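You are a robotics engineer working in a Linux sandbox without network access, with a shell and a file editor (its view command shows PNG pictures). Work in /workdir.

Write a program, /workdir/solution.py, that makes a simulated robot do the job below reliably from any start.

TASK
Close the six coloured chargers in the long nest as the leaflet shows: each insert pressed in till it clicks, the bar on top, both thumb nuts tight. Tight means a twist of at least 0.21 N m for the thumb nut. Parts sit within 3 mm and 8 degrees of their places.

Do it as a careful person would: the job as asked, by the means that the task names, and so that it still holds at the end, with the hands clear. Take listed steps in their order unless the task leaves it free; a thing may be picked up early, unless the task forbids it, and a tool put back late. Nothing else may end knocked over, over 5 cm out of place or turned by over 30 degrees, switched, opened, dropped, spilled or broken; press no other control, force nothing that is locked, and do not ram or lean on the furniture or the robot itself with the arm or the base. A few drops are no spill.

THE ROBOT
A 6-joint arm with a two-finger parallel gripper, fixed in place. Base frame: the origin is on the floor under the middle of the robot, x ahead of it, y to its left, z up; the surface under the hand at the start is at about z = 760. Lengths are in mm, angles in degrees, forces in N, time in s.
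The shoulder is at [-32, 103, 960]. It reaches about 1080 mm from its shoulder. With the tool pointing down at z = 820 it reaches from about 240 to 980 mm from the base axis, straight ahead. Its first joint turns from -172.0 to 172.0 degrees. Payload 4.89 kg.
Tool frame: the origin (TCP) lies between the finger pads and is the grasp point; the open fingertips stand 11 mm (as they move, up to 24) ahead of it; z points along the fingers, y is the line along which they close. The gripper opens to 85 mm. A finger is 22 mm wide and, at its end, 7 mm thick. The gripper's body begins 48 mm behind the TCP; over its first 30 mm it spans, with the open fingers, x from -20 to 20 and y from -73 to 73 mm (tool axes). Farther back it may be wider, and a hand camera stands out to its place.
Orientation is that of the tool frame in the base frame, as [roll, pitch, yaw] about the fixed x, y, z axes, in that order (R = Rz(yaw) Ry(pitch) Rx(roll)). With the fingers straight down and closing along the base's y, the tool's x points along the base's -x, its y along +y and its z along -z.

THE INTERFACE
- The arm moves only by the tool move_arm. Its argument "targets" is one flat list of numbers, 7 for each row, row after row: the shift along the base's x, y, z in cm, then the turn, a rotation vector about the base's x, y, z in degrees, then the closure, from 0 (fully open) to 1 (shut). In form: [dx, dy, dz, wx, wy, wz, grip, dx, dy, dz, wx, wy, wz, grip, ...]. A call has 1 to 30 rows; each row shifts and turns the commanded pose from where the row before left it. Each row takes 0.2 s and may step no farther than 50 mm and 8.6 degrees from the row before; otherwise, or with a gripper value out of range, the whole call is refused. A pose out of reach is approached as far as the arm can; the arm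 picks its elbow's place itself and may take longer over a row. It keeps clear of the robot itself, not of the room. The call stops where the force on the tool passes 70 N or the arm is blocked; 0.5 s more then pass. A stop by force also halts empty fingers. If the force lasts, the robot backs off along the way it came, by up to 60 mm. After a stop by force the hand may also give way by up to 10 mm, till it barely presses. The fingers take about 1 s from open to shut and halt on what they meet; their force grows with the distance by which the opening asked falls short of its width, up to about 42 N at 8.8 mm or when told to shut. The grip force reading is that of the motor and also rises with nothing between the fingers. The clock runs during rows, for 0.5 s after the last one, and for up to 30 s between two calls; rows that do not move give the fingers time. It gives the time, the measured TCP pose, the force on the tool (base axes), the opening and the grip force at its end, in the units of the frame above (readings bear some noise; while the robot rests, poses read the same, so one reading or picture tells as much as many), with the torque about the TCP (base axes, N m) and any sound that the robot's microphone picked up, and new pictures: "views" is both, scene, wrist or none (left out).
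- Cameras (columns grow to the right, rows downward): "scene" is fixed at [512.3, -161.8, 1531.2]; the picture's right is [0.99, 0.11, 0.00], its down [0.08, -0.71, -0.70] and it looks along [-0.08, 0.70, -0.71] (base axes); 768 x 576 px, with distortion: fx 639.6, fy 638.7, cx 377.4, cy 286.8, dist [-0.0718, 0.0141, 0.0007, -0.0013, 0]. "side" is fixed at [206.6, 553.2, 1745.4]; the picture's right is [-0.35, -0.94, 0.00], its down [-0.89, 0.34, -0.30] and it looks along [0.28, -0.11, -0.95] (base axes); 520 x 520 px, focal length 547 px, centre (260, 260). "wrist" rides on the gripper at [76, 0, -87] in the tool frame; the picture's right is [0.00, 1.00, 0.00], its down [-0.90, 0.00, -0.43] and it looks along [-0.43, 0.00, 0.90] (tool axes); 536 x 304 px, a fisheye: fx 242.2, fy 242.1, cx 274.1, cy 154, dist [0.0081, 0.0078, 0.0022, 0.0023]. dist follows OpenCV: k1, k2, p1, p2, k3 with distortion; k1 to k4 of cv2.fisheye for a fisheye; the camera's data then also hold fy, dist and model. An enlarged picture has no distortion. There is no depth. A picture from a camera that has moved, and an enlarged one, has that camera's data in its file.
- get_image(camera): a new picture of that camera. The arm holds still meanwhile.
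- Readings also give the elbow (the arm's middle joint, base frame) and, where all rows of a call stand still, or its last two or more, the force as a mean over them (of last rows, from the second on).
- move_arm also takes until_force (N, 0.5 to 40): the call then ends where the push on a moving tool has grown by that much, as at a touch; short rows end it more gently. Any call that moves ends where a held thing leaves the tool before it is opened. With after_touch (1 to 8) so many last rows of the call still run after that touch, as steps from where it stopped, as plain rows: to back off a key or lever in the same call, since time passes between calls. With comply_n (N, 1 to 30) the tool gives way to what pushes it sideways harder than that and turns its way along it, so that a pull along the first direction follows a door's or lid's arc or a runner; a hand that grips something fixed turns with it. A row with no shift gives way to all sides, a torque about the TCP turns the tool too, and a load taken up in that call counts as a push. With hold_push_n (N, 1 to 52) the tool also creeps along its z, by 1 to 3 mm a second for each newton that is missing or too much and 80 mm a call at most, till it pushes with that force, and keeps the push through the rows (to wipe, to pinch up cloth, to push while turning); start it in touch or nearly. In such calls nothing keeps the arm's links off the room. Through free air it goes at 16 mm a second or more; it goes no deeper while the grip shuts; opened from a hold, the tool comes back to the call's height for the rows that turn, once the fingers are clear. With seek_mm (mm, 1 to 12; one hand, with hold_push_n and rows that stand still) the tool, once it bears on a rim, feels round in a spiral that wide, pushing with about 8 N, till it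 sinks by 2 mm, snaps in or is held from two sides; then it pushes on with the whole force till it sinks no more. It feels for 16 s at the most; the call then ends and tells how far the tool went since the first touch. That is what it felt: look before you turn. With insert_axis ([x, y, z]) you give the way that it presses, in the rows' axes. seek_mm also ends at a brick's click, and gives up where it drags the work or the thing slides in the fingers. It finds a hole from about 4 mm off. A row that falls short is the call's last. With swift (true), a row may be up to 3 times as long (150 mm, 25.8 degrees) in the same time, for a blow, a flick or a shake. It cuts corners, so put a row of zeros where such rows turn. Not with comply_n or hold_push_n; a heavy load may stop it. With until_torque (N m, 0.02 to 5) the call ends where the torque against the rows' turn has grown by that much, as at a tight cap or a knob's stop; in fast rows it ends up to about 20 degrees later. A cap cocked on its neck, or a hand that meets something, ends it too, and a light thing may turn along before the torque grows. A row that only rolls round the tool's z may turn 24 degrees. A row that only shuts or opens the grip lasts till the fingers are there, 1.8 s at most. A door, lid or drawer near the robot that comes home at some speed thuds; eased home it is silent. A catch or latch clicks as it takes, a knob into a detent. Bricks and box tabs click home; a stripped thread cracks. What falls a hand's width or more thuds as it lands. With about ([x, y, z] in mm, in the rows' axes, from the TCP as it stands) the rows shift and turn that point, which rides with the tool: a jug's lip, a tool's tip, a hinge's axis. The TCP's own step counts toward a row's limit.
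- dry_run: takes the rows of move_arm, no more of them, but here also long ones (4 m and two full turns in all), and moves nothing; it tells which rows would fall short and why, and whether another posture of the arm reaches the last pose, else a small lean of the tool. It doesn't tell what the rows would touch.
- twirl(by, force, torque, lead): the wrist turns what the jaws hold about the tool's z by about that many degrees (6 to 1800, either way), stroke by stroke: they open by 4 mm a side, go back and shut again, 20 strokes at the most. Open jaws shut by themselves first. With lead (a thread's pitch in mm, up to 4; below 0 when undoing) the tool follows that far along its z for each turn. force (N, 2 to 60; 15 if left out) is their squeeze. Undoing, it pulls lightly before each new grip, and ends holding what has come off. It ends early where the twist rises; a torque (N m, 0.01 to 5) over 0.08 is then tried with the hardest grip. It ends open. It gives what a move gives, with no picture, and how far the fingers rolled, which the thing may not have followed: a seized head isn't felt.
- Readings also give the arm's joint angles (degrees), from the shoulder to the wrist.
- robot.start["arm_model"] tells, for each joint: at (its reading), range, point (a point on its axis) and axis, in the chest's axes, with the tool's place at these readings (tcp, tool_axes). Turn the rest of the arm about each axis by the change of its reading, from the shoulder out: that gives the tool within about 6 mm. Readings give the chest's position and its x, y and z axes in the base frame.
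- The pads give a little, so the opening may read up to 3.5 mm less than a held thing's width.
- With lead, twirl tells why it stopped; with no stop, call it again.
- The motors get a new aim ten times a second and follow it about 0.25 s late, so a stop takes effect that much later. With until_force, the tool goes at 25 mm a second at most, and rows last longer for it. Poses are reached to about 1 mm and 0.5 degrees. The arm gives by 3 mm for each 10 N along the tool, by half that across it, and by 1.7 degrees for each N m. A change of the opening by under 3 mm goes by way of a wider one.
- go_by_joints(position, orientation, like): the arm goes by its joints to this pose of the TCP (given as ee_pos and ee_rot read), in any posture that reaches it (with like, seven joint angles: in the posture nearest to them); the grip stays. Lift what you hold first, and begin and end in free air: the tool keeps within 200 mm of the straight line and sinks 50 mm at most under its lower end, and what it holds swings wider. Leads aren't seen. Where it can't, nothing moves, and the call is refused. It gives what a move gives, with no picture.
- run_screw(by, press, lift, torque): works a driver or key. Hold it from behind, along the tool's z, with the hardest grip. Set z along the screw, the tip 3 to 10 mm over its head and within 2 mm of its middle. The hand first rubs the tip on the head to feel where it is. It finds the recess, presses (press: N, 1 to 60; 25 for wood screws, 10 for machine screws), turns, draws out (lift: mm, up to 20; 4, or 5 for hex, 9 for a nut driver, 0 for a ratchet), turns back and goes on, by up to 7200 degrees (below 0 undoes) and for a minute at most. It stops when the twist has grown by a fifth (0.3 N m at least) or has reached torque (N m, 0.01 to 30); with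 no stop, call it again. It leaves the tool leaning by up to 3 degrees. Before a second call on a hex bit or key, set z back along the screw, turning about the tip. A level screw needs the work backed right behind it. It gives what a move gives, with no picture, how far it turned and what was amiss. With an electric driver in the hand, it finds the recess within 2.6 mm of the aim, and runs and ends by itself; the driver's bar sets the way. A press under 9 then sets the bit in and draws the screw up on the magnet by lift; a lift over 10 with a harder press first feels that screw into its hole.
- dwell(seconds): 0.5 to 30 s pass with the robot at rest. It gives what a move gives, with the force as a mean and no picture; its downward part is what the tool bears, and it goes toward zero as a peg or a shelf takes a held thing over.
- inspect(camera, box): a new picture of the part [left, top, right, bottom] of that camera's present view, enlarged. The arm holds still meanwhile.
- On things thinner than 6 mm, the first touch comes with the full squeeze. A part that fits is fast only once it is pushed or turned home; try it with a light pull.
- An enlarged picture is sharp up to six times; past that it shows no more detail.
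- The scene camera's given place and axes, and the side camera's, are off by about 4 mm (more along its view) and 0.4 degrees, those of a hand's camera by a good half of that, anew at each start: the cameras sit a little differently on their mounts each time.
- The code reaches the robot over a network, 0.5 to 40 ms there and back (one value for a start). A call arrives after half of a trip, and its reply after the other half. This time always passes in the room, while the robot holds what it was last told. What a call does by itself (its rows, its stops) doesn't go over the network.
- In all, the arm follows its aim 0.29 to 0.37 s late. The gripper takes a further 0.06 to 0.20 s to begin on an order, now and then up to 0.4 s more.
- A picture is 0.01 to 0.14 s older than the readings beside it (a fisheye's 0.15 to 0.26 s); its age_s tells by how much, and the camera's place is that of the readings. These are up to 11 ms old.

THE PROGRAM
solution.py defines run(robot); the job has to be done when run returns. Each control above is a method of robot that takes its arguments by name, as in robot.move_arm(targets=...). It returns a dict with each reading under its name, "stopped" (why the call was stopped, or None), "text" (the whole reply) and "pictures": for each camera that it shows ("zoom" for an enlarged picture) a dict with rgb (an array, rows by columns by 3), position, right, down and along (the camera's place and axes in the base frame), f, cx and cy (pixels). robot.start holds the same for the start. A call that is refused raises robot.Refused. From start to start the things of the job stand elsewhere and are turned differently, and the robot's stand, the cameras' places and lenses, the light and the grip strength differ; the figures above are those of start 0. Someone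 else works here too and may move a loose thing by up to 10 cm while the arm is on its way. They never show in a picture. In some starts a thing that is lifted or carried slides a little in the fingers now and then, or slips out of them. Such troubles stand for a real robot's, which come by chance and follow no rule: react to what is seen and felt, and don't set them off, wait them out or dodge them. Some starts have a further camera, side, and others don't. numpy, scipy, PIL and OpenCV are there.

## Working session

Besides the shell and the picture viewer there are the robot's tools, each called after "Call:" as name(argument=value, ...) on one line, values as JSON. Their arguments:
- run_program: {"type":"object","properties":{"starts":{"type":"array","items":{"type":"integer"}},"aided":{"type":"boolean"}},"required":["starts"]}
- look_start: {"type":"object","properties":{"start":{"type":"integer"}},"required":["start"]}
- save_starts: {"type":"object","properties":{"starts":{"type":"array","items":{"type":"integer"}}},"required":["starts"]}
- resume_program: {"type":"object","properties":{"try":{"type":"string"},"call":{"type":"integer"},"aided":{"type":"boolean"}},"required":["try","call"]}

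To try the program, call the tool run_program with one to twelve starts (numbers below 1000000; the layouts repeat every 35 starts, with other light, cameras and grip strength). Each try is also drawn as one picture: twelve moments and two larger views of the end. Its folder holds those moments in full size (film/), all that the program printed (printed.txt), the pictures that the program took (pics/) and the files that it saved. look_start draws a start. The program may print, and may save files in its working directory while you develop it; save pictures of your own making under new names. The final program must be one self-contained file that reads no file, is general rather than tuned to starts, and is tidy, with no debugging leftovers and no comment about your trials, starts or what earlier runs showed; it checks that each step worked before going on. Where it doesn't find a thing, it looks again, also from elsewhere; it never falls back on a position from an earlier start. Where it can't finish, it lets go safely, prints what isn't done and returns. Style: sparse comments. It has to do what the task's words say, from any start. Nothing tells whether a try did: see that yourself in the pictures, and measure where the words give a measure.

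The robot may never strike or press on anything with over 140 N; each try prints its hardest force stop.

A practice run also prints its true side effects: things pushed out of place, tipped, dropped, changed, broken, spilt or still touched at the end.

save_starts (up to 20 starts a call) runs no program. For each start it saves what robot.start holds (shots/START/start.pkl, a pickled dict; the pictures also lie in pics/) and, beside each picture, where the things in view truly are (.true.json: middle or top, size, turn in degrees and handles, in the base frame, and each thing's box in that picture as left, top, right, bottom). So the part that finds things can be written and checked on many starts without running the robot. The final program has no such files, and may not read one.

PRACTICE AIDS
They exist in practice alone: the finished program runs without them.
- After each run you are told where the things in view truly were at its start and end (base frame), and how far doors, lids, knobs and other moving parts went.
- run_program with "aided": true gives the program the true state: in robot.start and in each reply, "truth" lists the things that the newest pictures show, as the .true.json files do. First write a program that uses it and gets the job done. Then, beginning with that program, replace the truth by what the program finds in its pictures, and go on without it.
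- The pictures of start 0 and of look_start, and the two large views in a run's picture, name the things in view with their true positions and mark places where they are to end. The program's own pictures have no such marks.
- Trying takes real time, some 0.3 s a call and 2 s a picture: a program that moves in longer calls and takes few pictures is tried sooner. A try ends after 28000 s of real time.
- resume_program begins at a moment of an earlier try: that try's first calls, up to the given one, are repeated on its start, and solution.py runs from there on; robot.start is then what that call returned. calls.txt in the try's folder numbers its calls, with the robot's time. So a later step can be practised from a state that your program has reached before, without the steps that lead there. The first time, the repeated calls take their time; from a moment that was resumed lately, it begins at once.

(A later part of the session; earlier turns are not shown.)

```bash
cd /workdir && cat src/c_view.py src/d_fit.py
```

```text
# ---------------------------------------------------------------- shapes

TINTS = {'pale': (190, 190, 195), 'dark': (55, 55, 55), 'green': (45, 115, 70), 'brass': (200, 165, 85),
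         'red': (165, 45, 40), 'yellow': (200, 165, 35), 'blue': (45, 90, 170)}
TONES = list(TINTS)
LOG_TINTS = np.log(np.array(list(TINTS.values())) + 10.0)
BRIGHTER = unit([1, 1, 1])
AGAINST_ANY = unit(LOG_TINTS - LOG_TINTS.mean(1, keepdims=True))
AGAINST_ANY[:4] = BRIGHTER, unit([0, -1, -0.5]), unit([-0.3, 1, 0.2]), unit([1, 0.7, 0])


def rounded(length, width, radius=0.0, at=(0, 0), facets=6):
    """Corners of a rounded rectangle, anticlockwise."""
    corners = []
    for k, sign in enumerate(((1, 1), (-1, 1), (-1, -1), (1, -1))):
        t = np.radians(90 * k + np.linspace(0, 90, facets + 1))
        corners += list(np.multiply(sign, [length / 2 - radius, width / 2 - radius])
                        + radius * np.stack([np.cos(t), np.sin(t)], 1))
    corners = np.array(corners)
    return corners[norm(corners - np.roll(corners, 1, 0)) > 1e-6] + at


def lifted(xy, z):
    return np.c_[xy, np.broadcast_to(z, len(xy))]


def box_planes(low, high, T=np.eye(4)):
    return np.c_[np.r_[np.eye(3), -np.eye(3)], np.r_[-np.array(high), low]] @ inv(T)


def blocked(planes, points, eye):
    """Which points a convex body hides from the eye."""
    near, far = points @ planes[:, :3].T + planes[:, 3] + 0.2, planes[:, :3] @ eye + planes[:, 3] + 0.2
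    crossing = near / (near - far + 1e-9)
    enter = np.where(near > 0, np.where(far > 0, 2, crossing), 0).max(1)
    return enter < np.where((far > 0) & (near <= 0), crossing, 1).min(1)


class Shape:
    """Convex blocks, with sample points on their edges and coloured faces."""

    def __init__(self, name, pitch=2.0):
        self.name, self.pitch = name, pitch
        self.blocks, self.corners = [], np.zeros((0, 3))
        self.edges, self.spots = np.zeros((0, 21)), np.zeros((0, 7))

    def add_edge(self, points, along, face, out, other, tones, sharp, T):
        """An edge between a face and the other one that lies beyond it, towards `out`."""
        one, two = (TONES.index(tone) for tone in tones)
        change = unit(LOG_TINTS[one] - LOG_TINTS[two]) if one != two else BRIGHTER
        columns = [apply(T, points)] + [np.asarray(v, float) @ T[:3, :3].T for v in (along, face, out, other)]
        columns += [change, [one, two, sharp]]
        self.edges = np.r_[self.edges, np.hstack([np.broadcast_to(c, points.shape) for c in columns])]

    def add_spots(self, points, normal, tone, T):
        normal = np.broadcast_to(np.asarray(normal) @ T[:3, :3].T, points.shape)
        self.spots = np.r_[self.spots, np.c_[apply(T, points), normal, np.full(len(points), TONES.index(tone))]]

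    def around(self, outline):
        steps = np.roll(outline, -1, 0) - outline
        ends = np.cumsum(norm(steps))
        count = max(8, int(ends[-1] / self.pitch))
        s = (np.arange(count) + 0.5) / count * ends[-1]
        k = np.searchsorted(ends, s)
        along = lifted(unit(steps[k]), 0)
        return outline[k] + steps[k] - along[:, :2] * (ends[k] - s)[:, None], along, np.cross(along, UP)

    def within(self, outline, margin=1.0):
        low, high = outline.min(0) + margin, outline.max(0) - margin
        step = min(1.7 * self.pitch, np.sqrt(np.prod(high - low) / 12))
        points = grid(*(np.linspace(a, b, max(2, int((b - a) / step) + 1)) for a, b in zip(low, high)))
        contour = outline.astype(np.float32)
        return points[[cv2.pointPolygonTest(contour, tuple(p), True) > margin - 0.01 for p in points]]

    def prism(self, outline, bottom, top, tone, side=None, T=np.eye(4), sharp=True, ends=2):
        side = side or tone
        xy, along, out = self.around(outline)
        for z, face in ((top, UP), (bottom, -UP))[:ends]:
            self.add_edge(lifted(xy, z), along, face, out, out, (tone, side), sharp, T)
            self.add_spots(lifted(self.within(outline), z), face, tone, T)
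        normals = np.cross(lifted(unit(np.roll(outline, -1, 0) - outline), 0), UP)
        levels = np.linspace(bottom, top, 2 * max(1, int((top - bottom) / self.pitch)) + 1)[1::2]
        for corner, before, after in zip(outline, np.roll(normals, 1, 0), normals):
            self.add_edge(lifted([corner] * len(levels), levels), UP, before, np.cross(UP, before), after,
                          (side, side), False, T)
        for z in levels[::2]:
            self.add_spots(lifted(xy[::2], z), out[::2], side, T)
        walls = np.c_[normals, -dot(normals[:, :2], outline)]
        self.blocks.append(np.r_[walls, [[0, 0, 1, -top], [0, 0, -1, bottom]]] @ inv(T))
        self.corners = np.r_[self.corners, apply(T, np.r_[lifted(outline, bottom), lifted(outline, top)])]
        return self

    def patch(self, outline, z, tone, ground, T=np.eye(4), filled=True):
        """A flat mark or opening on a face."""
        xy, along, out = self.around(outline)
        self.add_edge(lifted(xy, z), along, UP, -out, UP, (ground, tone), True, T)
        contour, local = outline.astype(np.float32), apply(inv(T), self.spots[:, :3])
        self.spots = self.spots[[abs(p[2] - z) > 0.5 or cv2.pointPolygonTest(contour, tuple(p[:2]), True) < -0.8
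                                 for p in local]]
        if filled:
            self.add_spots(lifted(self.within(outline), z), UP, tone, T)
        return self

    @property
    def middle(self):
        return (self.corners.min(0) + self.corners.max(0)) / 2

    def contours(self, eye):
        """Edges that show from the eye: point, direction, way out, expected change of colour inwards."""
        point, along, face, out, other, change, (one, two, sharp) = (*np.split(self.edges[:, :18], 6, 1),
                                                                     self.edges[:, 18:].astype(int).T)
        sight = unit(eye - point)
        first, second = dot(face, sight) > 0, dot(other, sight) > 0
        crease = first & second
        wide = np.minimum(dot(face, sight), dot(other, sight)) > 0.15
        keep = np.where(crease, (sharp > 0) & wide, first | second)
        keep |= crease & ~wide & (sharp > 0) & (dot(face, sight) > 0.3)
        change = np.where((crease & wide)[:, None], change, AGAINST_ANY[np.where(first, one, two)])
        keep[keep] = ~self.hides(point[keep], eye)
        return point[keep], along[keep], np.where(first[:, None], out, face)[keep], change[keep]

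    def faces(self, eye):
        point, normal, tone = self.spots[:, :3], self.spots[:, 3:6], self.spots[:, 6].astype(int)
        keep = dot(normal, unit(eye - point)) > 0.25
        keep[keep] = ~self.hides(point[keep], eye)
        return point[keep], tone[keep]

    def hides(self, points, eye):
        return np.any([blocked(planes, points, eye) for planes in self.blocks], 0)


def casing_shape(colour):
    shape = Shape(colour + ' casing').prism(rounded(39.3, 20.4, 10.2), -38, 0, colour, ends=1)
    shape.corners = np.r_[shape.corners, lifted(rounded(14, 6), -57)]
    shape.blocks.append(box_planes((-7, -3, -57), (7, 3, -38)))
    return shape.patch(rounded(36.3, 17.5, 8.75), 0, colour, colour)


def insert_shape():
    """Origin on the cap; the yellow transformer faces +y, the green board -y."""
    shape = Shape('insert').prism(rounded(36.9, 15.9, 7.95), -2.9, 0, 'pale', sharp=False)
    shape.patch(rounded(12, 5.2), 0, 'dark', 'pale', filled=False)
    shape.prism(rounded(29.4, 12.5), -34.8, -2.9, 'dark', sharp=False, ends=0)
    shape.prism(rounded(33, 13.8), -35.7, -34.8, 'green', sharp=False)
    shape.patch(rounded(12.8, 12.4, at=(-2.05, 22.75)), 6.25, 'yellow', 'dark', rot('x', -90))
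    shape.patch(rounded(27.9, 31, at=(0, -19)), 6.25, 'green', 'dark', rot('x', 90))
    shape.corners = np.r_[shape.corners, [[-11, 0, -39.5]]]
    return shape


def nut_shape():
    return Shape('thumb nut').prism(rounded(29.7, 29.7, 14.85), -16, 0, 'brass').patch(
        rounded(8.8, 8.8, 4.4), 0, 'dark', 'brass', filled=False)


def bar_shape():
    shape = Shape('bar', 3.0).prism(rounded(320, 26), -12, 0, 'pale')
    for x in (-STUD, STUD):
        shape.patch(rounded(10, 10, 5, (x, 0)), 0, 'dark', 'pale', filled=False)
    return shape


def nest_shape():
    shape = Shape('nest', 4.0).prism(rounded(330, 70, 4, facets=2), -NEST_HEIGHT, 0, 'pale', 'dark')
    shape.edges, shape.spots = shape.edges[shape.edges[:, 2] > -1], shape.spots[shape.spots[:, 2] > -1]
    for x in POCKETS:
        shape.patch(rounded(24.5, 43.3, 12.25, (x, 0)), 0, 'pale', 'pale', filled=False)
    for x in (-STUD, STUD):
        shape.blocks += [box_planes((x - 9, -9, 0), (x + 9, 9, 28)), box_planes((x - 5, -5, 0), (x + 5, 5, 52))]
    return shape


def tray_shape():
    shape = Shape('tray', 8.0).prism(rounded(350, 200, 10, facets=2), -TRAY_HEIGHT, 0, 'dark')
    for x in 46 * (np.arange(6) - 2.5):
        shape.patch(rounded(15, 34, at=(x, 0)), 0, 'dark', 'dark', filled=False)
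        shape.patch(rounded(22, 41, at=(x, -66)), 0, 'dark', 'dark', filled=False)
    return shape


NEST_HEIGHT, TRAY_HEIGHT, STUD, STUD_HEIGHT = 41.0, 28.0, 142.0, 51.0
POCKETS = 38.0 * (np.arange(6) - 2.5)
ORDER = ('blue', 'red', 'yellow', 'yellow', 'blue', 'red')
CASINGS = {colour: casing_shape(colour) for colour in ORDER}
INSERT, NUT, BAR, NEST, TRAY = insert_shape(), nut_shape(), bar_shape(), nest_shape(), tray_shape()
LEAFLET = Shape('leaflet', 8.0).prism(rounded(420, 297, at=(0, 148.5)), -3, 0, 'pale')


class Thing:
    def __init__(self, shape, pose):
        self.shape, self.pose, self.score = shape, pose, 1.0

    @property
    def middle(self):
        return apply(self.pose, self.shape.middle)

    @property
    def corners(self):
        return apply(self.pose, self.shape.corners)

    def hides(self, points, eye):
        back = inv(self.pose)
        return self.shape.hides(apply(back, points), apply(back, eye))


def finger_boxes(opening):
    tip, gap = tip_ahead(opening), opening / 2
    boxes = [((-11, gap, tip - 38), (11, gap + 7, tip)), ((-9, gap, tip - 38), (9, gap + 13, tip - 6)),
             ((-14, gap + 1, tip - 60), (14, gap + 27, tip - 38)), ((-20, 0, -95), (20, 60 + gap / 3, -52))]
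    return boxes + [((low[0], -high[1], low[2]), (high[0], -low[1], high[2])) for low, high in boxes]


# ---------------------------------------------------------------- pictures

class Mount:
    """A camera's error of place, shared by its pictures."""

    def __init__(self):
        self.error = np.eye(4)


def ramp(x, low, high):
    return np.clip((x - low) / (high - low), 0, 1)


def likeness(rgb):
    """How well colours pass for each of the tones."""
    r, g, b = np.moveaxis(np.log(rgb + 10.0), -1, 0)
    light = rgb.max(-1)
    grey = ramp(np.maximum(np.abs(r - g), np.abs(g - b)), 0.4, 0.2)
    golden = ramp(r - g, -0.25, -0.1) * ramp(r - g, 0.55, 0.35)
    glare = 0.7 * ramp(rgb[..., :2].min(-1), 225, 245)
    return np.stack([grey * ramp(light, 60, 130), ramp(g - r, 0.45, 0.2) * ramp(r - b, 0.5, 0.3) * ramp(light, 160, 110),
                     ramp(g - r, 0.1, 0.3) * ramp(g - b, -0.05, 0.08),
                     np.maximum(golden * ramp(r - b, 0.25, 0.45), glare), ramp(r - g, 0.3, 0.55),
                     np.maximum(golden * ramp(g - b, 0.25, 0.6), 0.5 * glare),
                     ramp(b - r, 0.25, 0.5) * ramp(b - g, 0.05, 0.2)], -1)


class View:
    def __init__(self, picture, mount, tool=None, opening=0.0):
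        self.rgb, self.mount = picture['rgb'], mount
        self.fingers = [box_planes(np.subtract(low, 1), np.add(high, 1), tool) for low, high in finger_boxes(opening)
                        if tool is not None]
        u, _, vt = np.linalg.svd(np.stack([picture['right'], picture['down'], picture['along']], 1))
        self.given = frame(picture['position'])
        self.given[:3, :3] = u @ vt
        self.focal = np.array([picture['f'], picture.get('fy', picture['f'])])
        self.centre = np.array([picture['cx'], picture['cy']])
        self.model, self.dist = picture.get('model'), picture.get('dist')
        self.size = np.array(self.rgb.shape[1::-1])

    @property
    def camera(self):
        return self.given @ self.mount.error

    def pixels(self, local):
        xy = local[..., :2] / np.maximum(local[..., 2:], 1.0)
        if self.model == 'fisheye':
            r = norm(xy)[..., None] + 1e-9
            t = np.arctan(r)
            xy = xy / r * t * (1 + sum(k * t ** (2 * i + 2) for i, k in enumerate(self.dist)))
        elif self.model:
            r2 = np.minimum(dot(xy, xy), 2.0)[..., None]
            xy = xy * (1 + self.dist[0] * r2 + self.dist[1] * r2 ** 2)
        return xy * self.focal + self.centre

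    def project(self, points):
        camera = self.camera
        return self.pixels((points - place(camera)) @ camera[:3, :3])

    def scale(self, point):
        """Pixels per mm."""
        return self.focal[0] / norm(point - place(self.camera))

    def holds(self, points, border=3):
        uv = self.project(points)
        return np.all((uv > border) & (uv < self.size - 1 - border), -1)

    def shows(self, points, others=()):
        seen, eye = self.holds(points), place(self.camera)
        for planes in self.fingers:
            seen[seen] = ~blocked(planes, points[seen], eye)
        for thing in others:
            seen[seen] = ~thing.hides(points[seen], eye)
        return seen

    def colours(self, uv):
        uv = np.asarray(uv, np.float32)
        return cv2.remap(self.rgb, uv[..., 0], uv[..., 1], cv2.INTER_LINEAR,
                         borderMode=cv2.BORDER_REPLICATE).astype(np.float32)
# ---------------------------------------------------------------- fitting shapes to pictures

PROFILE = np.linspace(-1, 1, 41)


def edge_strength(step, change):
    """Steps of log colour, weighed against the expected change."""
    size = np.maximum(dot(step, change), 0.3 * norm(step))
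    return size ** 2 / (size ** 2 + 0.2 ** 2)


def neighbours(thing, others):
    """The things that can stand in front of this one."""
    def radius(t):
        return norm(t.shape.corners - t.shape.middle).max()
    return [t for t in others if t is not thing and norm(t.middle - thing.middle) < radius(t) + radius(thing) + 25]


def trace(thing, view, others, reach):
    """The thing's visible edges, and the picture's edge strength across each, out to `reach` mm."""
    points, along, out, change = thing.shape.contours(apply(inv(thing.pose), place(view.camera)))
    points, along, out = apply(thing.pose, points), along @ thing.pose[:3, :3].T, out @ thing.pose[:3, :3].T
    seen = view.shows(points, others) & (norm(np.cross(along, unit(points - place(view.camera)))) > 0.25)
    if seen.sum() < 6:
        return None
    points, along, out, change = points[seen], along[seen], out[seen], change[seen]
    uv, scale = view.project(points), view.scale(points.mean(0))
    along = unit(view.project(points + 0.1 * along) - uv)
    across = along[:, ::-1] * [1, -1]
    across *= np.where(dot(across, view.project(points + 0.1 * out) - uv) > 0, 1, -1)[:, None]
    step = reach * scale * (PROFILE[1] - PROFILE[0])
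    span = max(1, int(round(1.8 / step)))
    offsets = step * np.arange(-(len(PROFILE) // 2) - span, len(PROFILE) // 2 + span + 1)
    line = uv[:, None] + offsets[:, None] * across[:, None]
    rgb = (view.colours(line + 0.8 * along[:, None]) + view.colours(line - 0.8 * along[:, None])) / 2
    slope = norm(ndimage.gaussian_filter1d(rgb, max(0.6, 0.7 / step), axis=1, order=1, mode='nearest')) + 1e-3
    crest = (slope / ndimage.maximum_filter1d(slope, 2 * span + 1, axis=1))[:, span:-span] ** 4
    logs = np.log(rgb + 10)
    return points, across / scale, crest * edge_strength(logs[:, :-2 * span] - logs[:, 2 * span:], change[:, None]), scale


def motions(points, basis):
    """How points move for small shifts (mm) and turns (degrees) of a frame."""
    axes = basis[:3, :3].T[:, None]
    return np.concatenate([np.broadcast_to(axes, (3, *points.shape)), np.radians(np.cross(axes, points - place(basis)))])


def best_sample(strength, weight, slopes, reach, spread, rounds=4, count=400):
    """A wide random search for the small motion that puts the most edges on edges."""
    random = np.random.default_rng(0)
    rows, centre, width = np.arange(len(strength)), np.zeros(len(spread)), spread
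    for blur in np.geomspace(3, 1, rounds):
        soft = np.pad(ndimage.gaussian_filter1d(ndimage.maximum_filter1d(strength, int(blur) | 1, axis=1), blur, axis=1)
                      * weight[:, None], ((0, 0), (1, 1)), mode='mean')
        tries = centre + width * random.standard_normal((count, len(spread)))
        tries[0] = centre
        index = np.clip((tries @ slopes.T / reach + 1) * (len(PROFILE) // 2) + 1.5, 0, len(PROFILE) + 1).astype(int)
        merit = soft[rows, index].sum(1) / weight.sum() - 0.002 * np.sum((tries / spread) ** 2, 1)
        best = tries[np.argsort(-merit)[:count // 25]]
        centre, width = best[:4].mean(0), 1.2 * best.std(0)
    return centre


def fit(thing, views, others=(), spread=(2, 2, 2, 3, 3, 3), basis=None, reaches=(4.0, 2.0), mount=None):
    """Moves the thing until its edges lie on those in the views; can also correct the camera's mount."""
    basis = frame(thing.middle) if basis is None else basis
    spread = np.r_[spread, [2.5, 2.5, 2.5, 0.3, 0.3, 0.3] if mount else []] + 1e-3
    others, moved = neighbours(thing, others), np.zeros(len(spread))
    for level, reach in enumerate(reaches):
        strength, weight, slopes = [], [], []
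        for view in views:
            traced = trace(thing, view, others, reach)
            if traced:
                points, across, values, scale = traced
                moves = motions(points, basis)
                if mount:
                    moves = np.r_[moves, -motions(points, view.camera) * (view.mount is mount)]
                slopes.append(dot(view.project(points + 0.1 * moves) - view.project(points), across).T / 0.1)
                strength.append(values)
                weight.append(np.full(len(points), min(scale, 5.0)))
        if not strength:
            break
        strength, weight, slopes = np.concatenate(strength), np.concatenate(weight), np.concatenate(slopes)
        change = best_sample(strength, weight, slopes, reach, spread) if level == 0 else np.zeros(len(spread))
        for width in reach * np.geomspace(0.2, 0.1, 6):
            gap = reach * PROFILE - (slopes @ change)[:, None]
            pull = strength ** 2 * np.exp(-0.5 * (gap / width) ** 2)
            trust = 0.1 * weight ** 2 * pull.max(1)
            target = (pull * gap).sum(1) / (pull.sum(1) + 1e-6)
            change += np.linalg.solve(slopes.T @ (trust[:, None] * slopes) + np.diag(spread ** -2.0),
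                                      slopes.T @ (trust * target) - (moved + change) / spread ** 2)
        moved += change
        thing.pose = basis @ frame(change[:3], change[3:6]) @ inv(basis) @ thing.pose
        if mount:
            mount.error = mount.error @ frame(change[6:9], change[9:])
    return thing


def agreement(thing, views, others=()):
    """Shares of the thing's visible edges and colours that the views bear out."""
    others = neighbours(thing, others)
    edges, tones = np.zeros(2), np.zeros((len(TONES), 2))
    for view in views:
        scale = view.scale(thing.middle)
        traced = trace(thing, view, others, 2 * (0.25 + 0.9 / scale))
        if not traced:
            continue
        edges += scale * np.array([traced[2][:, np.abs(PROFILE) <= 0.5].max(1).sum(), len(traced[2])])
        points, tone = thing.shape.faces(apply(inv(thing.pose), place(view.camera)))
        points = apply(thing.pose, points)
        seen = view.shows(points, others)
        if seen.any():
            alike = likeness(view.colours(view.project(points[seen])[None])[0])[np.arange(seen.sum()), tone[seen]]
            np.add.at(tones, tone[seen], scale * np.c_[alike, np.ones(len(alike))])
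    weight = np.sqrt(tones[:, 1])
    return edges[0] / (edges[1] + 10), weight @ (tones[:, 0] / (tones[:, 1] + 1e-6)) / (weight.sum() + 1e-6)


def rating(thing, views, others=()):
    edges, colours = agreement(thing, views, others)
    return edges * colours


class Plan:
    """A picture redrawn as seen from above on a level plane, for matching top views of shapes."""

    def __init__(self, view, centre, half, cell):
        self.view, self.centre, self.cell = view, centre, cell
        self.count = int(half / cell)
        steps = cell * np.arange(-self.count, self.count + 1)
        points = centre + lifted(grid(steps, steps), 0)
        size = (len(steps), len(steps))
        blur = 0.4 * cell * view.scale(centre)
        uv = view.project(points).reshape(*size, 2).astype(np.float32)
        rgb = cv2.remap(cv2.GaussianBlur(view.rgb, (0, 0), blur), uv[..., 0], uv[..., 1], cv2.INTER_LINEAR,
                        borderMode=cv2.BORDER_REPLICATE).astype(np.float32)
        coarse = points.reshape(*size, 3)[4::8, 4::8]
        free = view.shows(coarse.reshape(-1, 3)) | ~view.holds(coarse.reshape(-1, 3))
        self.valid = view.holds(points).reshape(size) & (cv2.resize(np.uint8(free.reshape(coarse.shape[:2])), size) > 0)
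        self.tones = likeness(rgb)
        self.slopes = np.stack(np.gradient(np.log(rgb + 10), axis=(0, 1))) * 2.5
        self.layers = {}

    def layer(self, key):
        if key not in self.layers:
            if isinstance(key, int):
                values = self.tones[..., key]
            else:
                turn = np.radians(22.5 * key[0])
                inwards = -(np.cos(turn) * self.slopes[0] + np.sin(turn) * self.slopes[1]) @ np.float32(key[1:])
                sideways = (np.sin(turn) * self.slopes[0] - np.cos(turn) * self.slopes[1]) @ np.float32(key[1:])
                size = np.maximum(inwards - 1.5 * np.abs(sideways), 0) ** 2
                values = cv2.dilate(np.float32(size / (size + 0.15 ** 2)), np.ones((3, 3), np.uint8))
            values = np.pad(np.where(self.valid, values * 100, 20).astype(np.uint16), 80, constant_values=20)
            self.layers[key] = [[values[i::2, j::2].copy() for j in (0, 1)] for i in (0, 1)]
        return self.layers[key]

    def tally(self, points, keys):
        total = np.zeros((self.count, self.count), np.uint16)
        for (i, j), key in zip(np.rint(points[:, :2] / self.cell).astype(int) + 80, keys):
            total += self.layer(key)[i % 2][j % 2][i // 2:i // 2 + self.count, j // 2:j // 2 + self.count]
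        return total / np.float32(100 * len(points))

    def matches(self, shape, rest, yaws, count, least):
        """Likely poses of a shape that rests as given, with its top in this plane."""
        eye = apply(inv(rest), 1e4 * UP)
        (points, _, out, change), (spots, tone) = shape.contours(eye), shape.faces(eye)
        top = apply(rest, shape.corners)[:, 2].max()
        middle = np.r_[apply(rest, shape.middle)[:2], top]
        some, few = slice(None, None, len(points) // 60 + 1), slice(None, None, len(spots) // 30 + 1)
        best, best_yaw = np.zeros((2, self.count, self.count), np.float32)
        for yaw in yaws:
            T = rot('z', yaw) @ frame(-middle) @ rest
            sectors = np.rint(heading(out[some] @ T[:3, :3].T) / 22.5).astype(int) % 16
            score = self.tally(apply(T, points[some]), [(s, *c) for s, c in zip(sectors, change[some].round(2))])
            score *= self.tally(apply(T, spots[few]), tone[few].tolist())
            best_yaw[score > best] = yaw
            best = np.maximum(best, score)
        peaks = np.argwhere((best == ndimage.maximum_filter(best, 7)) & (best > least))
        peaks = sorted(map(tuple, peaks), key=lambda p: -best[p])[:count]
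        return [(best[p], frame(self.centre + self.cell * np.r_[2 * np.array(p) - self.count, 0])
                 @ rot('z', best_yaw[p]) @ frame(-middle) @ rest) for p in peaks]


def best_fit(shape, poses, views, others, spread, reaches=(4.0, 2.0), enough=1.0):
    """Fits from each starting pose until one is good enough: (rating, thing)."""
    best = (-1.0, None)
    for pose in poses:
        thing = fit(Thing(shape, pose), views, others, spread, reaches=reaches)
        if shape is INSERT:
            thing = max((thing, Thing(shape, thing.pose @ rot('z', 180))), key=lambda t: rating(t, views, others))
        best = max(best, (rating(thing, views, others), thing), key=lambda found: found[0])
        if best[0] > enough:
            break
    return best
```

```bash
cd /workdir && cat src/e_find.py src/f_space.py src/g_grasp.py
```

```text
# ---------------------------------------------------------------- finding things

HALF_TURN, FULL_TURN = np.arange(0, 180, 10), np.arange(0, 360, 10)
UPRIGHT = np.eye(4)


def ways_to_rest(shape):
    """Attitude, yaws to try, and the height of the top over the bench for a part on bench, tray or nest."""
    if shape is INSERT:
        return [(UPRIGHT, HALF_TURN, (38, 49, 68))] + [(rot('x', turn), FULL_TURN, (16.5, 44.5, 57.5)) for turn in (87, -87)]
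    if shape is NUT:
        return [(UPRIGHT, [0], (16, 42, 57))]
    return [(UPRIGHT, HALF_TURN, (57, 62, 65)), (rot('x', 90), FULL_TURN, (20.4, 48.4, 61.4))]


def on_level(view, point, z):
    eye = place(view.camera)
    return eye + (point - eye) * (z - eye[2]) / (point[2] - eye[2])


def aimed_at(view, z):
    camera = view.camera
    return on_level(view, apply(camera, np.r_[(view.size / 2 - view.centre) / view.focal, 1]), z)


def covers(thing, point, margin=0.0):
    local, corners = apply(inv(thing.pose), point)[..., :2], thing.shape.corners[:, :2]
    return np.all((local > corners.min(0) - margin) & (local < corners.max(0) + margin), -1)


def find_large(shape, height, views, half, others=()):
    """The best match for the tray, the nest or the bar, with its rating."""
    cell = 2.5 if shape is BAR else 3.5
    yaws = np.arange(0, 360 if shape is TRAY else 180, 2.5)
    found = []
    for view in views:
        plan = Plan(view, aimed_at(view, height), half, cell)
        for _, pose in plan.matches(shape, UPRIGHT, yaws, 3, 0.1):
            thing = fit(Thing(shape, pose), [view], others, (6, 6, 0, 0, 0, 1.5), reaches=(14, 7))
            found.append((rating(thing, [view], others), thing))
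    return max(found, key=lambda f: f[0], default=(0.0, None))


def find_bar(views, bench, others):
    """The bar, as a list of at most one (rating, thing)."""
    guess = find_large(BAR, bench + TRAY_HEIGHT + 10, views, 220)[1]
    if not guess:
        return []
    levels = [bench + 12, bench + TRAY_HEIGHT + 11, bench + NEST_HEIGHT + 12]
    slid = [raised(guess.pose, z - guess.pose[2, 3]) for z in levels]
    guess = best_fit(BAR, slid, views, others, (4, 4, 4, 1, 2, 2), (14, 5))[1]
    slid = sorted(guess.pose @ shift(span(150, 3)), key=lambda pose: -rating(Thing(BAR, pose), views, others))
    return [best_fit(BAR, slid[:2], views, others, (2, 2, 2, 1, 0.5, 1))]


def sticker_seen(nest, views):
    """How yellow the middle of the nest's -y wall looks, along all of the sticker's length."""
    points = apply(nest, grid(span(34, 2), [-35], [-12, -21.5]))
    shares = [likeness(view.colours(view.project(points)[None])[0])[:, TONES.index('yellow')] * view.shows(points)
              for view in views if apply(inv(nest), place(view.camera))[1] < -70]
    return np.median(np.max(shares, 0)) if shares else 0.0


def better_flip(thing, views, others):
    turned = Thing(thing.shape, thing.pose @ rot('z', 180))
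    return max((thing, turned), key=lambda t: rating(t, views, others))


def find_parts(shapes, views, bench, tray, nest, others):
    """Candidates for the loose parts, best first, as (rating, thing)."""
    guesses = []
    for view in views:
        half = 0.55 * view.size[0] / view.scale(aimed_at(view, bench))
        plans = [Plan(view, aimed_at(view, bench + height), half, 1.0) for height in (17, 48)]
        for shape in shapes:
            for rest, yaws, tops in ways_to_rest(shape):
                plan = plans[rest is UPRIGHT]
                for score, pose in plan.matches(shape, rest, yaws, 8 if rest is UPRIGHT else 4, 0.3):
                    top = np.r_[apply(pose, shape.middle)[:2], plan.centre[2]]
                    for support, height in enumerate(tops):
                        at = on_level(view, top, bench + height)
                        if support == (2 if covers(nest, at, -3) else 1 if covers(tray, at, -6) else 0):
                            guesses.append((score, Thing(shape, frame(at - top) @ pose)))
    found, tried = [], []
    for _, thing in sorted(guesses, key=lambda g: -g[0]):
        if any(t.shape is thing.shape and norm(t.middle - thing.middle) < 7
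               and (thing.shape is NUT or angle(axis(t.pose, 'z'), axis(thing.pose, 'z')) < 25) for t in tried):
            continue
        tried.append(Thing(thing.shape, thing.pose))
        near = [view for view in views if view.holds(thing.middle, -10)]
        standing = thing.shape is INSERT and axis(thing.pose, 'z')[2] > 0.5
        tilt = 12 if standing else 3
        fit(thing, near, others, (2, 2, 2, tilt, tilt, 0 if thing.shape is NUT else 4), frame(place(thing.pose)) if standing
            else None, (5, 3))
        if standing:
            thing = better_flip(thing, near, others)
        found.append((rating(thing, near, others), thing))
    kept = []
    for score, thing in sorted(found, key=lambda f: -f[0]):
        if score > 0.25 and all(norm(thing.middle - t.middle) > 17 for _, t in kept):
            kept.append((score, thing))
    return kept
# ---------------------------------------------------------------- free space

class Relief:
    """Heights over the bench, in cells of 1 mm, of all that the arm has to keep clear of."""
    SIZE = 1040

    def __init__(self, origin, heights=None):
        self.origin, self.grown = origin, {}
        self.heights = np.zeros((self.SIZE, self.SIZE), np.uint8) if heights is None else heights.copy()

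    def plus(self, things):
        relief = Relief(self.origin, self.heights)
        for thing in things:
            corners = thing.corners[:, :2] - self.origin[:2]
            low, high = np.clip([corners.min(0), corners.max(0) + 2], 0, self.SIZE).astype(int)
            window = relief.heights[low[0]:high[0], low[1]:high[1]]
            cells = grid(*map(np.arange, low, high)).astype(np.float32)
            for planes in thing.shape.blocks:
                planes = np.float32(planes @ inv(thing.pose) @ frame(self.origin))
                slope = np.where(np.abs(planes[:, 2]) < 1e-4, np.float32(1e-4), planes[:, 2])
                levels = -(planes[:, :2] @ cells.T + planes[:, 3:]) / slope[:, None]
                top, bottom = levels[slope > 0].min(0), levels[slope < 0].max(0)
                window[:] = np.maximum(window, np.where(top > bottom, np.clip(top + 0.5, 0, 255), 0).reshape(window.shape))
        return relief

    def under(self, points, margin=0):
        """The height of the highest thing within the margin of each point."""
        if margin not in self.grown:
            square = int(0.42 * margin)
            heights = cv2.dilate(self.heights, np.ones((2 * square + 1,) * 2, np.uint8))
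            self.grown[margin] = cv2.dilate(heights, cv2.getStructuringElement(cv2.MORPH_CROSS, (3, 3)),
                                            iterations=margin - square)
        cells = np.clip(points[..., :2] - self.origin[:2] + 0.5, 0, self.SIZE - 1).astype(np.int32)
        return self.grown[margin][cells[..., 0], cells[..., 1]]

    def overlap(self, points, margin=0, over=0.0):
        """How far each set of points has to rise to be clear."""
        heights = self.under(points, margin)
        return (heights + over * (heights > 0) + self.origin[2] - points[..., 2]).max(-1)


def ground_seen(view, things, bench):
    """For each pixel, the height down to which its ray is free; 255 where it meets something unknown."""
    logs = np.log(cv2.GaussianBlur(view.rgb, (0, 0), 1.0).astype(np.float32) + 10)
    green = logs[..., 1] - logs[..., 0] - 0.5 * np.maximum(logs[..., 2] - logs[..., 1], 0)
    busy = norm(np.concatenate(np.gradient(logs, axis=(0, 1)), -1)) > 0.13
    strange = cv2.morphologyEx(np.uint8((green < 0.17) | busy), cv2.MORPH_CLOSE, np.ones((7, 7), np.uint8))
    ground = 255 * strange
    for thing in things:
        if np.all(apply(inv(view.camera), thing.corners)[:, 2] > 20):
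            hull = cv2.convexHull(np.int32(view.project(thing.corners)))
            top = 0 if thing.shape is LEAFLET else int(np.clip(thing.corners[:, 2].max() - bench, 0, 254))
            cv2.polylines(cv2.fillConvexPoly(ground, hull, top), [hull], True, top, 11)
    return ground


def clutter(origin, views, things, step=4):
    """The relief of the other things on the bench: what no view shows to be empty."""
    cells = np.arange(0, Relief.SIZE, step) + step // 2
    floor = origin + lifted(grid(cells, cells), 0)
    grounds = [ground_seen(view, things, origin[2]) for view in views]
    heights = np.zeros(len(floor), np.uint8)
    for level in range(4, 45, 6):
        left, met = np.arange(len(floor)), np.zeros(len(floor), bool)
        for view, ground in zip(views, grounds):
            points = floor[left] + level * UP
            seen = view.shows(points)
            u, v = view.project(points[seen]).astype(int).T
            met[left[seen]] |= ground[v, u] == 255
            seen[seen] = ground[v, u] < level
            left = left[~seen]
        heights[left[met[left]]] = level + 3
    for thing in things:
        if thing.shape in (TRAY, NEST):
            heights[covers(thing, floor, 14)] = 0
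    heights = ndimage.grey_opening(heights.reshape(len(cells), -1), 2)
    return Relief(origin, np.kron(heights, np.ones((step, step), np.uint8))[:Relief.SIZE, :Relief.SIZE])
# ---------------------------------------------------------------- grasps

X, Y = np.eye(3)[:2]
LEANS = np.arange(-16.5, 17, 1.5)
HOVER, RELEASE = 28.0, 6.5


def box_points(low, high, pitch):
    points = grid(*(np.linspace(a, b, int(np.ceil((b - a) / pitch)) + 1) for a, b in zip(low, high)))
    return points[np.any((points == low) | (points == high), 1)]


def finger_points(opening):
    back = np.arange(6, 39, 4)
    points = np.r_[grid([-9, -4.5, 0, 4.5, 9], [0, 3.5, 7], [0]), grid([-11, 11], [0, 7], [3, *back]),
                   grid([-9, 0, 9], [13], back), box_points((-14, 1, 38), (14, 27, 60), 9.5)]
    points = points * [1, 1, -1] + [0, opening / 2, tip_ahead(opening)]
    return np.r_[points, points * [1, -1, 1]]


HAND_POINTS = np.concatenate([box_points((-20, -72, -95), (20, 72, -55), 21), box_points((65, -16, -115), (97, 16, -84), 17),
                              box_points((-55, -25, -121), (-33, 25, -85), 19)]
                             + [lifted(rounded(86, 86, 43, facets=4), z) for z in range(-85, -190, -20)])


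def near_hand(relief, arm, poses):
    """A price for how near the gripper's body and the wrist come to things; infinite for a touch."""
    points, cost = apply(poses, HAND_POINTS), np.zeros(len(poses))
    for margin, over, price in ((10, 3, np.inf), (18, 10, 12)):
        cost[relief.overlap(points, margin) > -over] += price
    cost[relief.overlap(arm.wrist(place(poses), axis(poses, 'z'))[0], 65) > -75] = np.inf
    return cost


def near_fingers(relief, poses, opening):
    points, cost = apply(poses, finger_points(opening)), np.zeros(len(poses))
    for margin, over, price in ((1, -0.4, np.inf), (2, 0.8, 25), (4, 2, 8)):
        cost[relief.overlap(points, margin) > -over] += price
    return cost


def backed_off(pose, distance):
    """The pose moved up as steeply as the fingers' planes allow."""
    closing = axis(pose, 'y')
    return frame(distance * unit(UP - closing[..., 2:] * closing)) @ pose


class Sides:
    """Two opposite sides of a shape to grip it by, with the tool's pitches, depths and offsets there."""

    def __init__(self, closing, contact, width, pitches, depths, offsets=(0,), price=0.0, exact=True):
        self.closing, self.contact, self.width, self.exact = closing, np.array(contact, float), width, exact
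        flip, pitch, self.depth, offset = grid([0, 180], pitches, depths, offsets).T
        approach = -UP if abs(closing[2]) < 0.5 else Y
        square = frame(contact)
        square[:3, :3] = np.stack([np.cross(closing, approach), closing, approach], 1)
        self.tools = square @ rot('y', pitch) @ rot('z', flip) @ shift(offset, 0, self.depth - tip_ahead(width))
        self.prices = price + 2.5 * np.abs(self.depth - depths[0]) + np.abs(offset)

    def picks(self, part, relief, arm, leans):
        """Cost, tool in the part's frame, tool pose, opening and lean of each grasp that can take the part."""
        index, lean = grid(np.arange(len(self.tools)), leans).T
        index = index.astype(int)
        tools = self.tools[index]
        poses = part.pose @ about(self.contact, lean[:, None] * axis(tools, 'x')) @ tools
        tilt = angle(axis(poses, 'z'), -UP)
        cost = self.prices[index] + 0.3 * tilt + 4 * np.abs(lean) + 10 * ~arm.reaches(poses, 10)
        keep = (tilt < 62) & (np.abs(axis(poses, 'y')[:, 2]) < 0.55) & arm.reaches(poses)
        keep &= self.depth[index] - self.width / 2 * np.sin(np.radians(np.abs(lean))) > 1.9
        keep[keep] = relief.overlap(apply(poses[keep], finger_points(self.width)), 1) < 0.4
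        keep = np.flatnonzero(keep)[np.argsort(cost[keep])[:1500]]
        poses, openings = poses[keep], self.width + np.array([12, 8.5, 5.5])
        room = np.array([near_fingers(relief, poses, opening) + 5 * k for k, opening in enumerate(openings)])
        cost = cost[keep] + room.min(0) + near_hand(relief, arm, poses)
        opening, free = openings[room.argmin(0)], np.isfinite(cost)
        free &= relief.overlap(apply(backed_off(poses, HOVER), finger_points(openings[1])), 1) < 0
        return [column[free] for column in (cost, tools[keep], poses, opening, lean[keep])]

    def landing(self, poses, relief, arm, leeway):
        """A price for letting go at these tool poses, where the fingers may stop short by the leeway."""
        short = relief.overlap(apply(poses, finger_points(self.width + 3)))
        poses = raised(poses, np.maximum(short, 0))
        tilt = angle(axis(poses, 'z'), -UP)
        free = (short < leeway + 0.4) & (tilt < 62) & arm.reaches(poses) & arm.reaches(raised(poses, 50))
        cost = np.where(free, 0.3 * tilt + np.maximum(short, 0), np.inf)
        cost[free] += near_hand(relief, arm, poses[free])
        return cost


def span(limit, step):
    return np.arange(-limit, limit + step / 2, step)


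CASING_SIDES = [Sides(Y, (0, 0, -5), 20.4, span(40, 5), (8, 5, 3)),
                Sides(X, (0, 0, -7), 39.3, span(90, 5), (7, 5.5, 4), span(5, 2.5), 15),
                Sides(UP, (0, 0, -28.5), 57.0, np.arange(0, 360, 10), (7, 5), span(3, 3), 30, exact=False)]
SIDES = {INSERT: [Sides(Y, (0, 0, -1.5), 16.0, span(35, 5), (5.5, 4, 2.5), span(5, 5)),
                  Sides(X, (0, 0, -1.5), 37.0, span(120, 5), (6, 5, 4), span(6, 3), 15),
                  Sides(X, (0, 0, -19), 29.6, np.r_[span(40, 10) - 90, span(40, 10) + 90], (5, 3, 2), exact=False),
                  Sides(UP, (0, 0, -19), 39.0, np.arange(0, 360, 10), (5, 3, 2), span(12, 3), 20, exact=False)],
         NUT: [Sides(axis(rot('z', yaw), 'x'), (0, 0, -4), 29.7, span(30, 5), (6, 4)) for yaw in range(0, 180, 30)],
         BAR: [Sides(Y, (0, 0, 0), 26.0, [0], (8.5, 7, 6, 5.5, 5, 4.5), span(20, 20))],
         **{shape: CASING_SIDES for shape in CASINGS.values()}}


class Grasp:
    def __init__(self, sides, cost, tool, pose, opening, lean):
        self.sides, self.cost, self.tool, self.pose, self.opening, self.lean = sides, cost, tool, pose, opening, lean

    def held(self, part, tool):
        """The part's pose in the hand once the pads have centred and squared it."""
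        hold = inv(tool) @ part.pose
        contact, closing = apply(hold, self.sides.contact), hold[:3, :3] @ self.sides.closing
        return shift(y=-contact[1]) @ about(contact, np.degrees(np.cross(closing, Y * np.sign(closing[1])))) @ hold


def direct_grasp(part, places, relief, arm):
    """The best grasp that both takes the part and puts it in one of the places: (grasp, index of the place)."""
    leeway = 15 if part.shape is INSERT else 0
    for leans in ([0], LEANS[np.abs(LEANS) <= 6]):
        plans = []
        for sides in (sides for sides in SIDES[part.shape] if sides.exact):
            cost, tools, *rest = sides.picks(part, relief, arm, leans)
            for index, target in enumerate(places if len(cost) else []):
                total = cost + sides.landing(target @ tools, relief, arm, leeway)
                best = total.argmin()
                plans.append((Grasp(sides, total[best], tools[best], *(column[best] for column in rest)), index))
        plan = min(plans, key=lambda p: p[0].cost, default=None)
        if plan and np.isfinite(plan[0].cost):
            return plan
    return None


def any_grasp(part, relief, arm):
    for leans in ([0], LEANS):
        grasps = []
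        for sides in SIDES[part.shape]:
            columns = sides.picks(part, relief, arm, leans)
            if len(columns[0]):
                grasps.append(Grasp(sides, *(column[columns[0].argmin()] for column in columns)))
        if grasps:
            return min(grasps, key=lambda grasp: grasp.cost)
    return None
```

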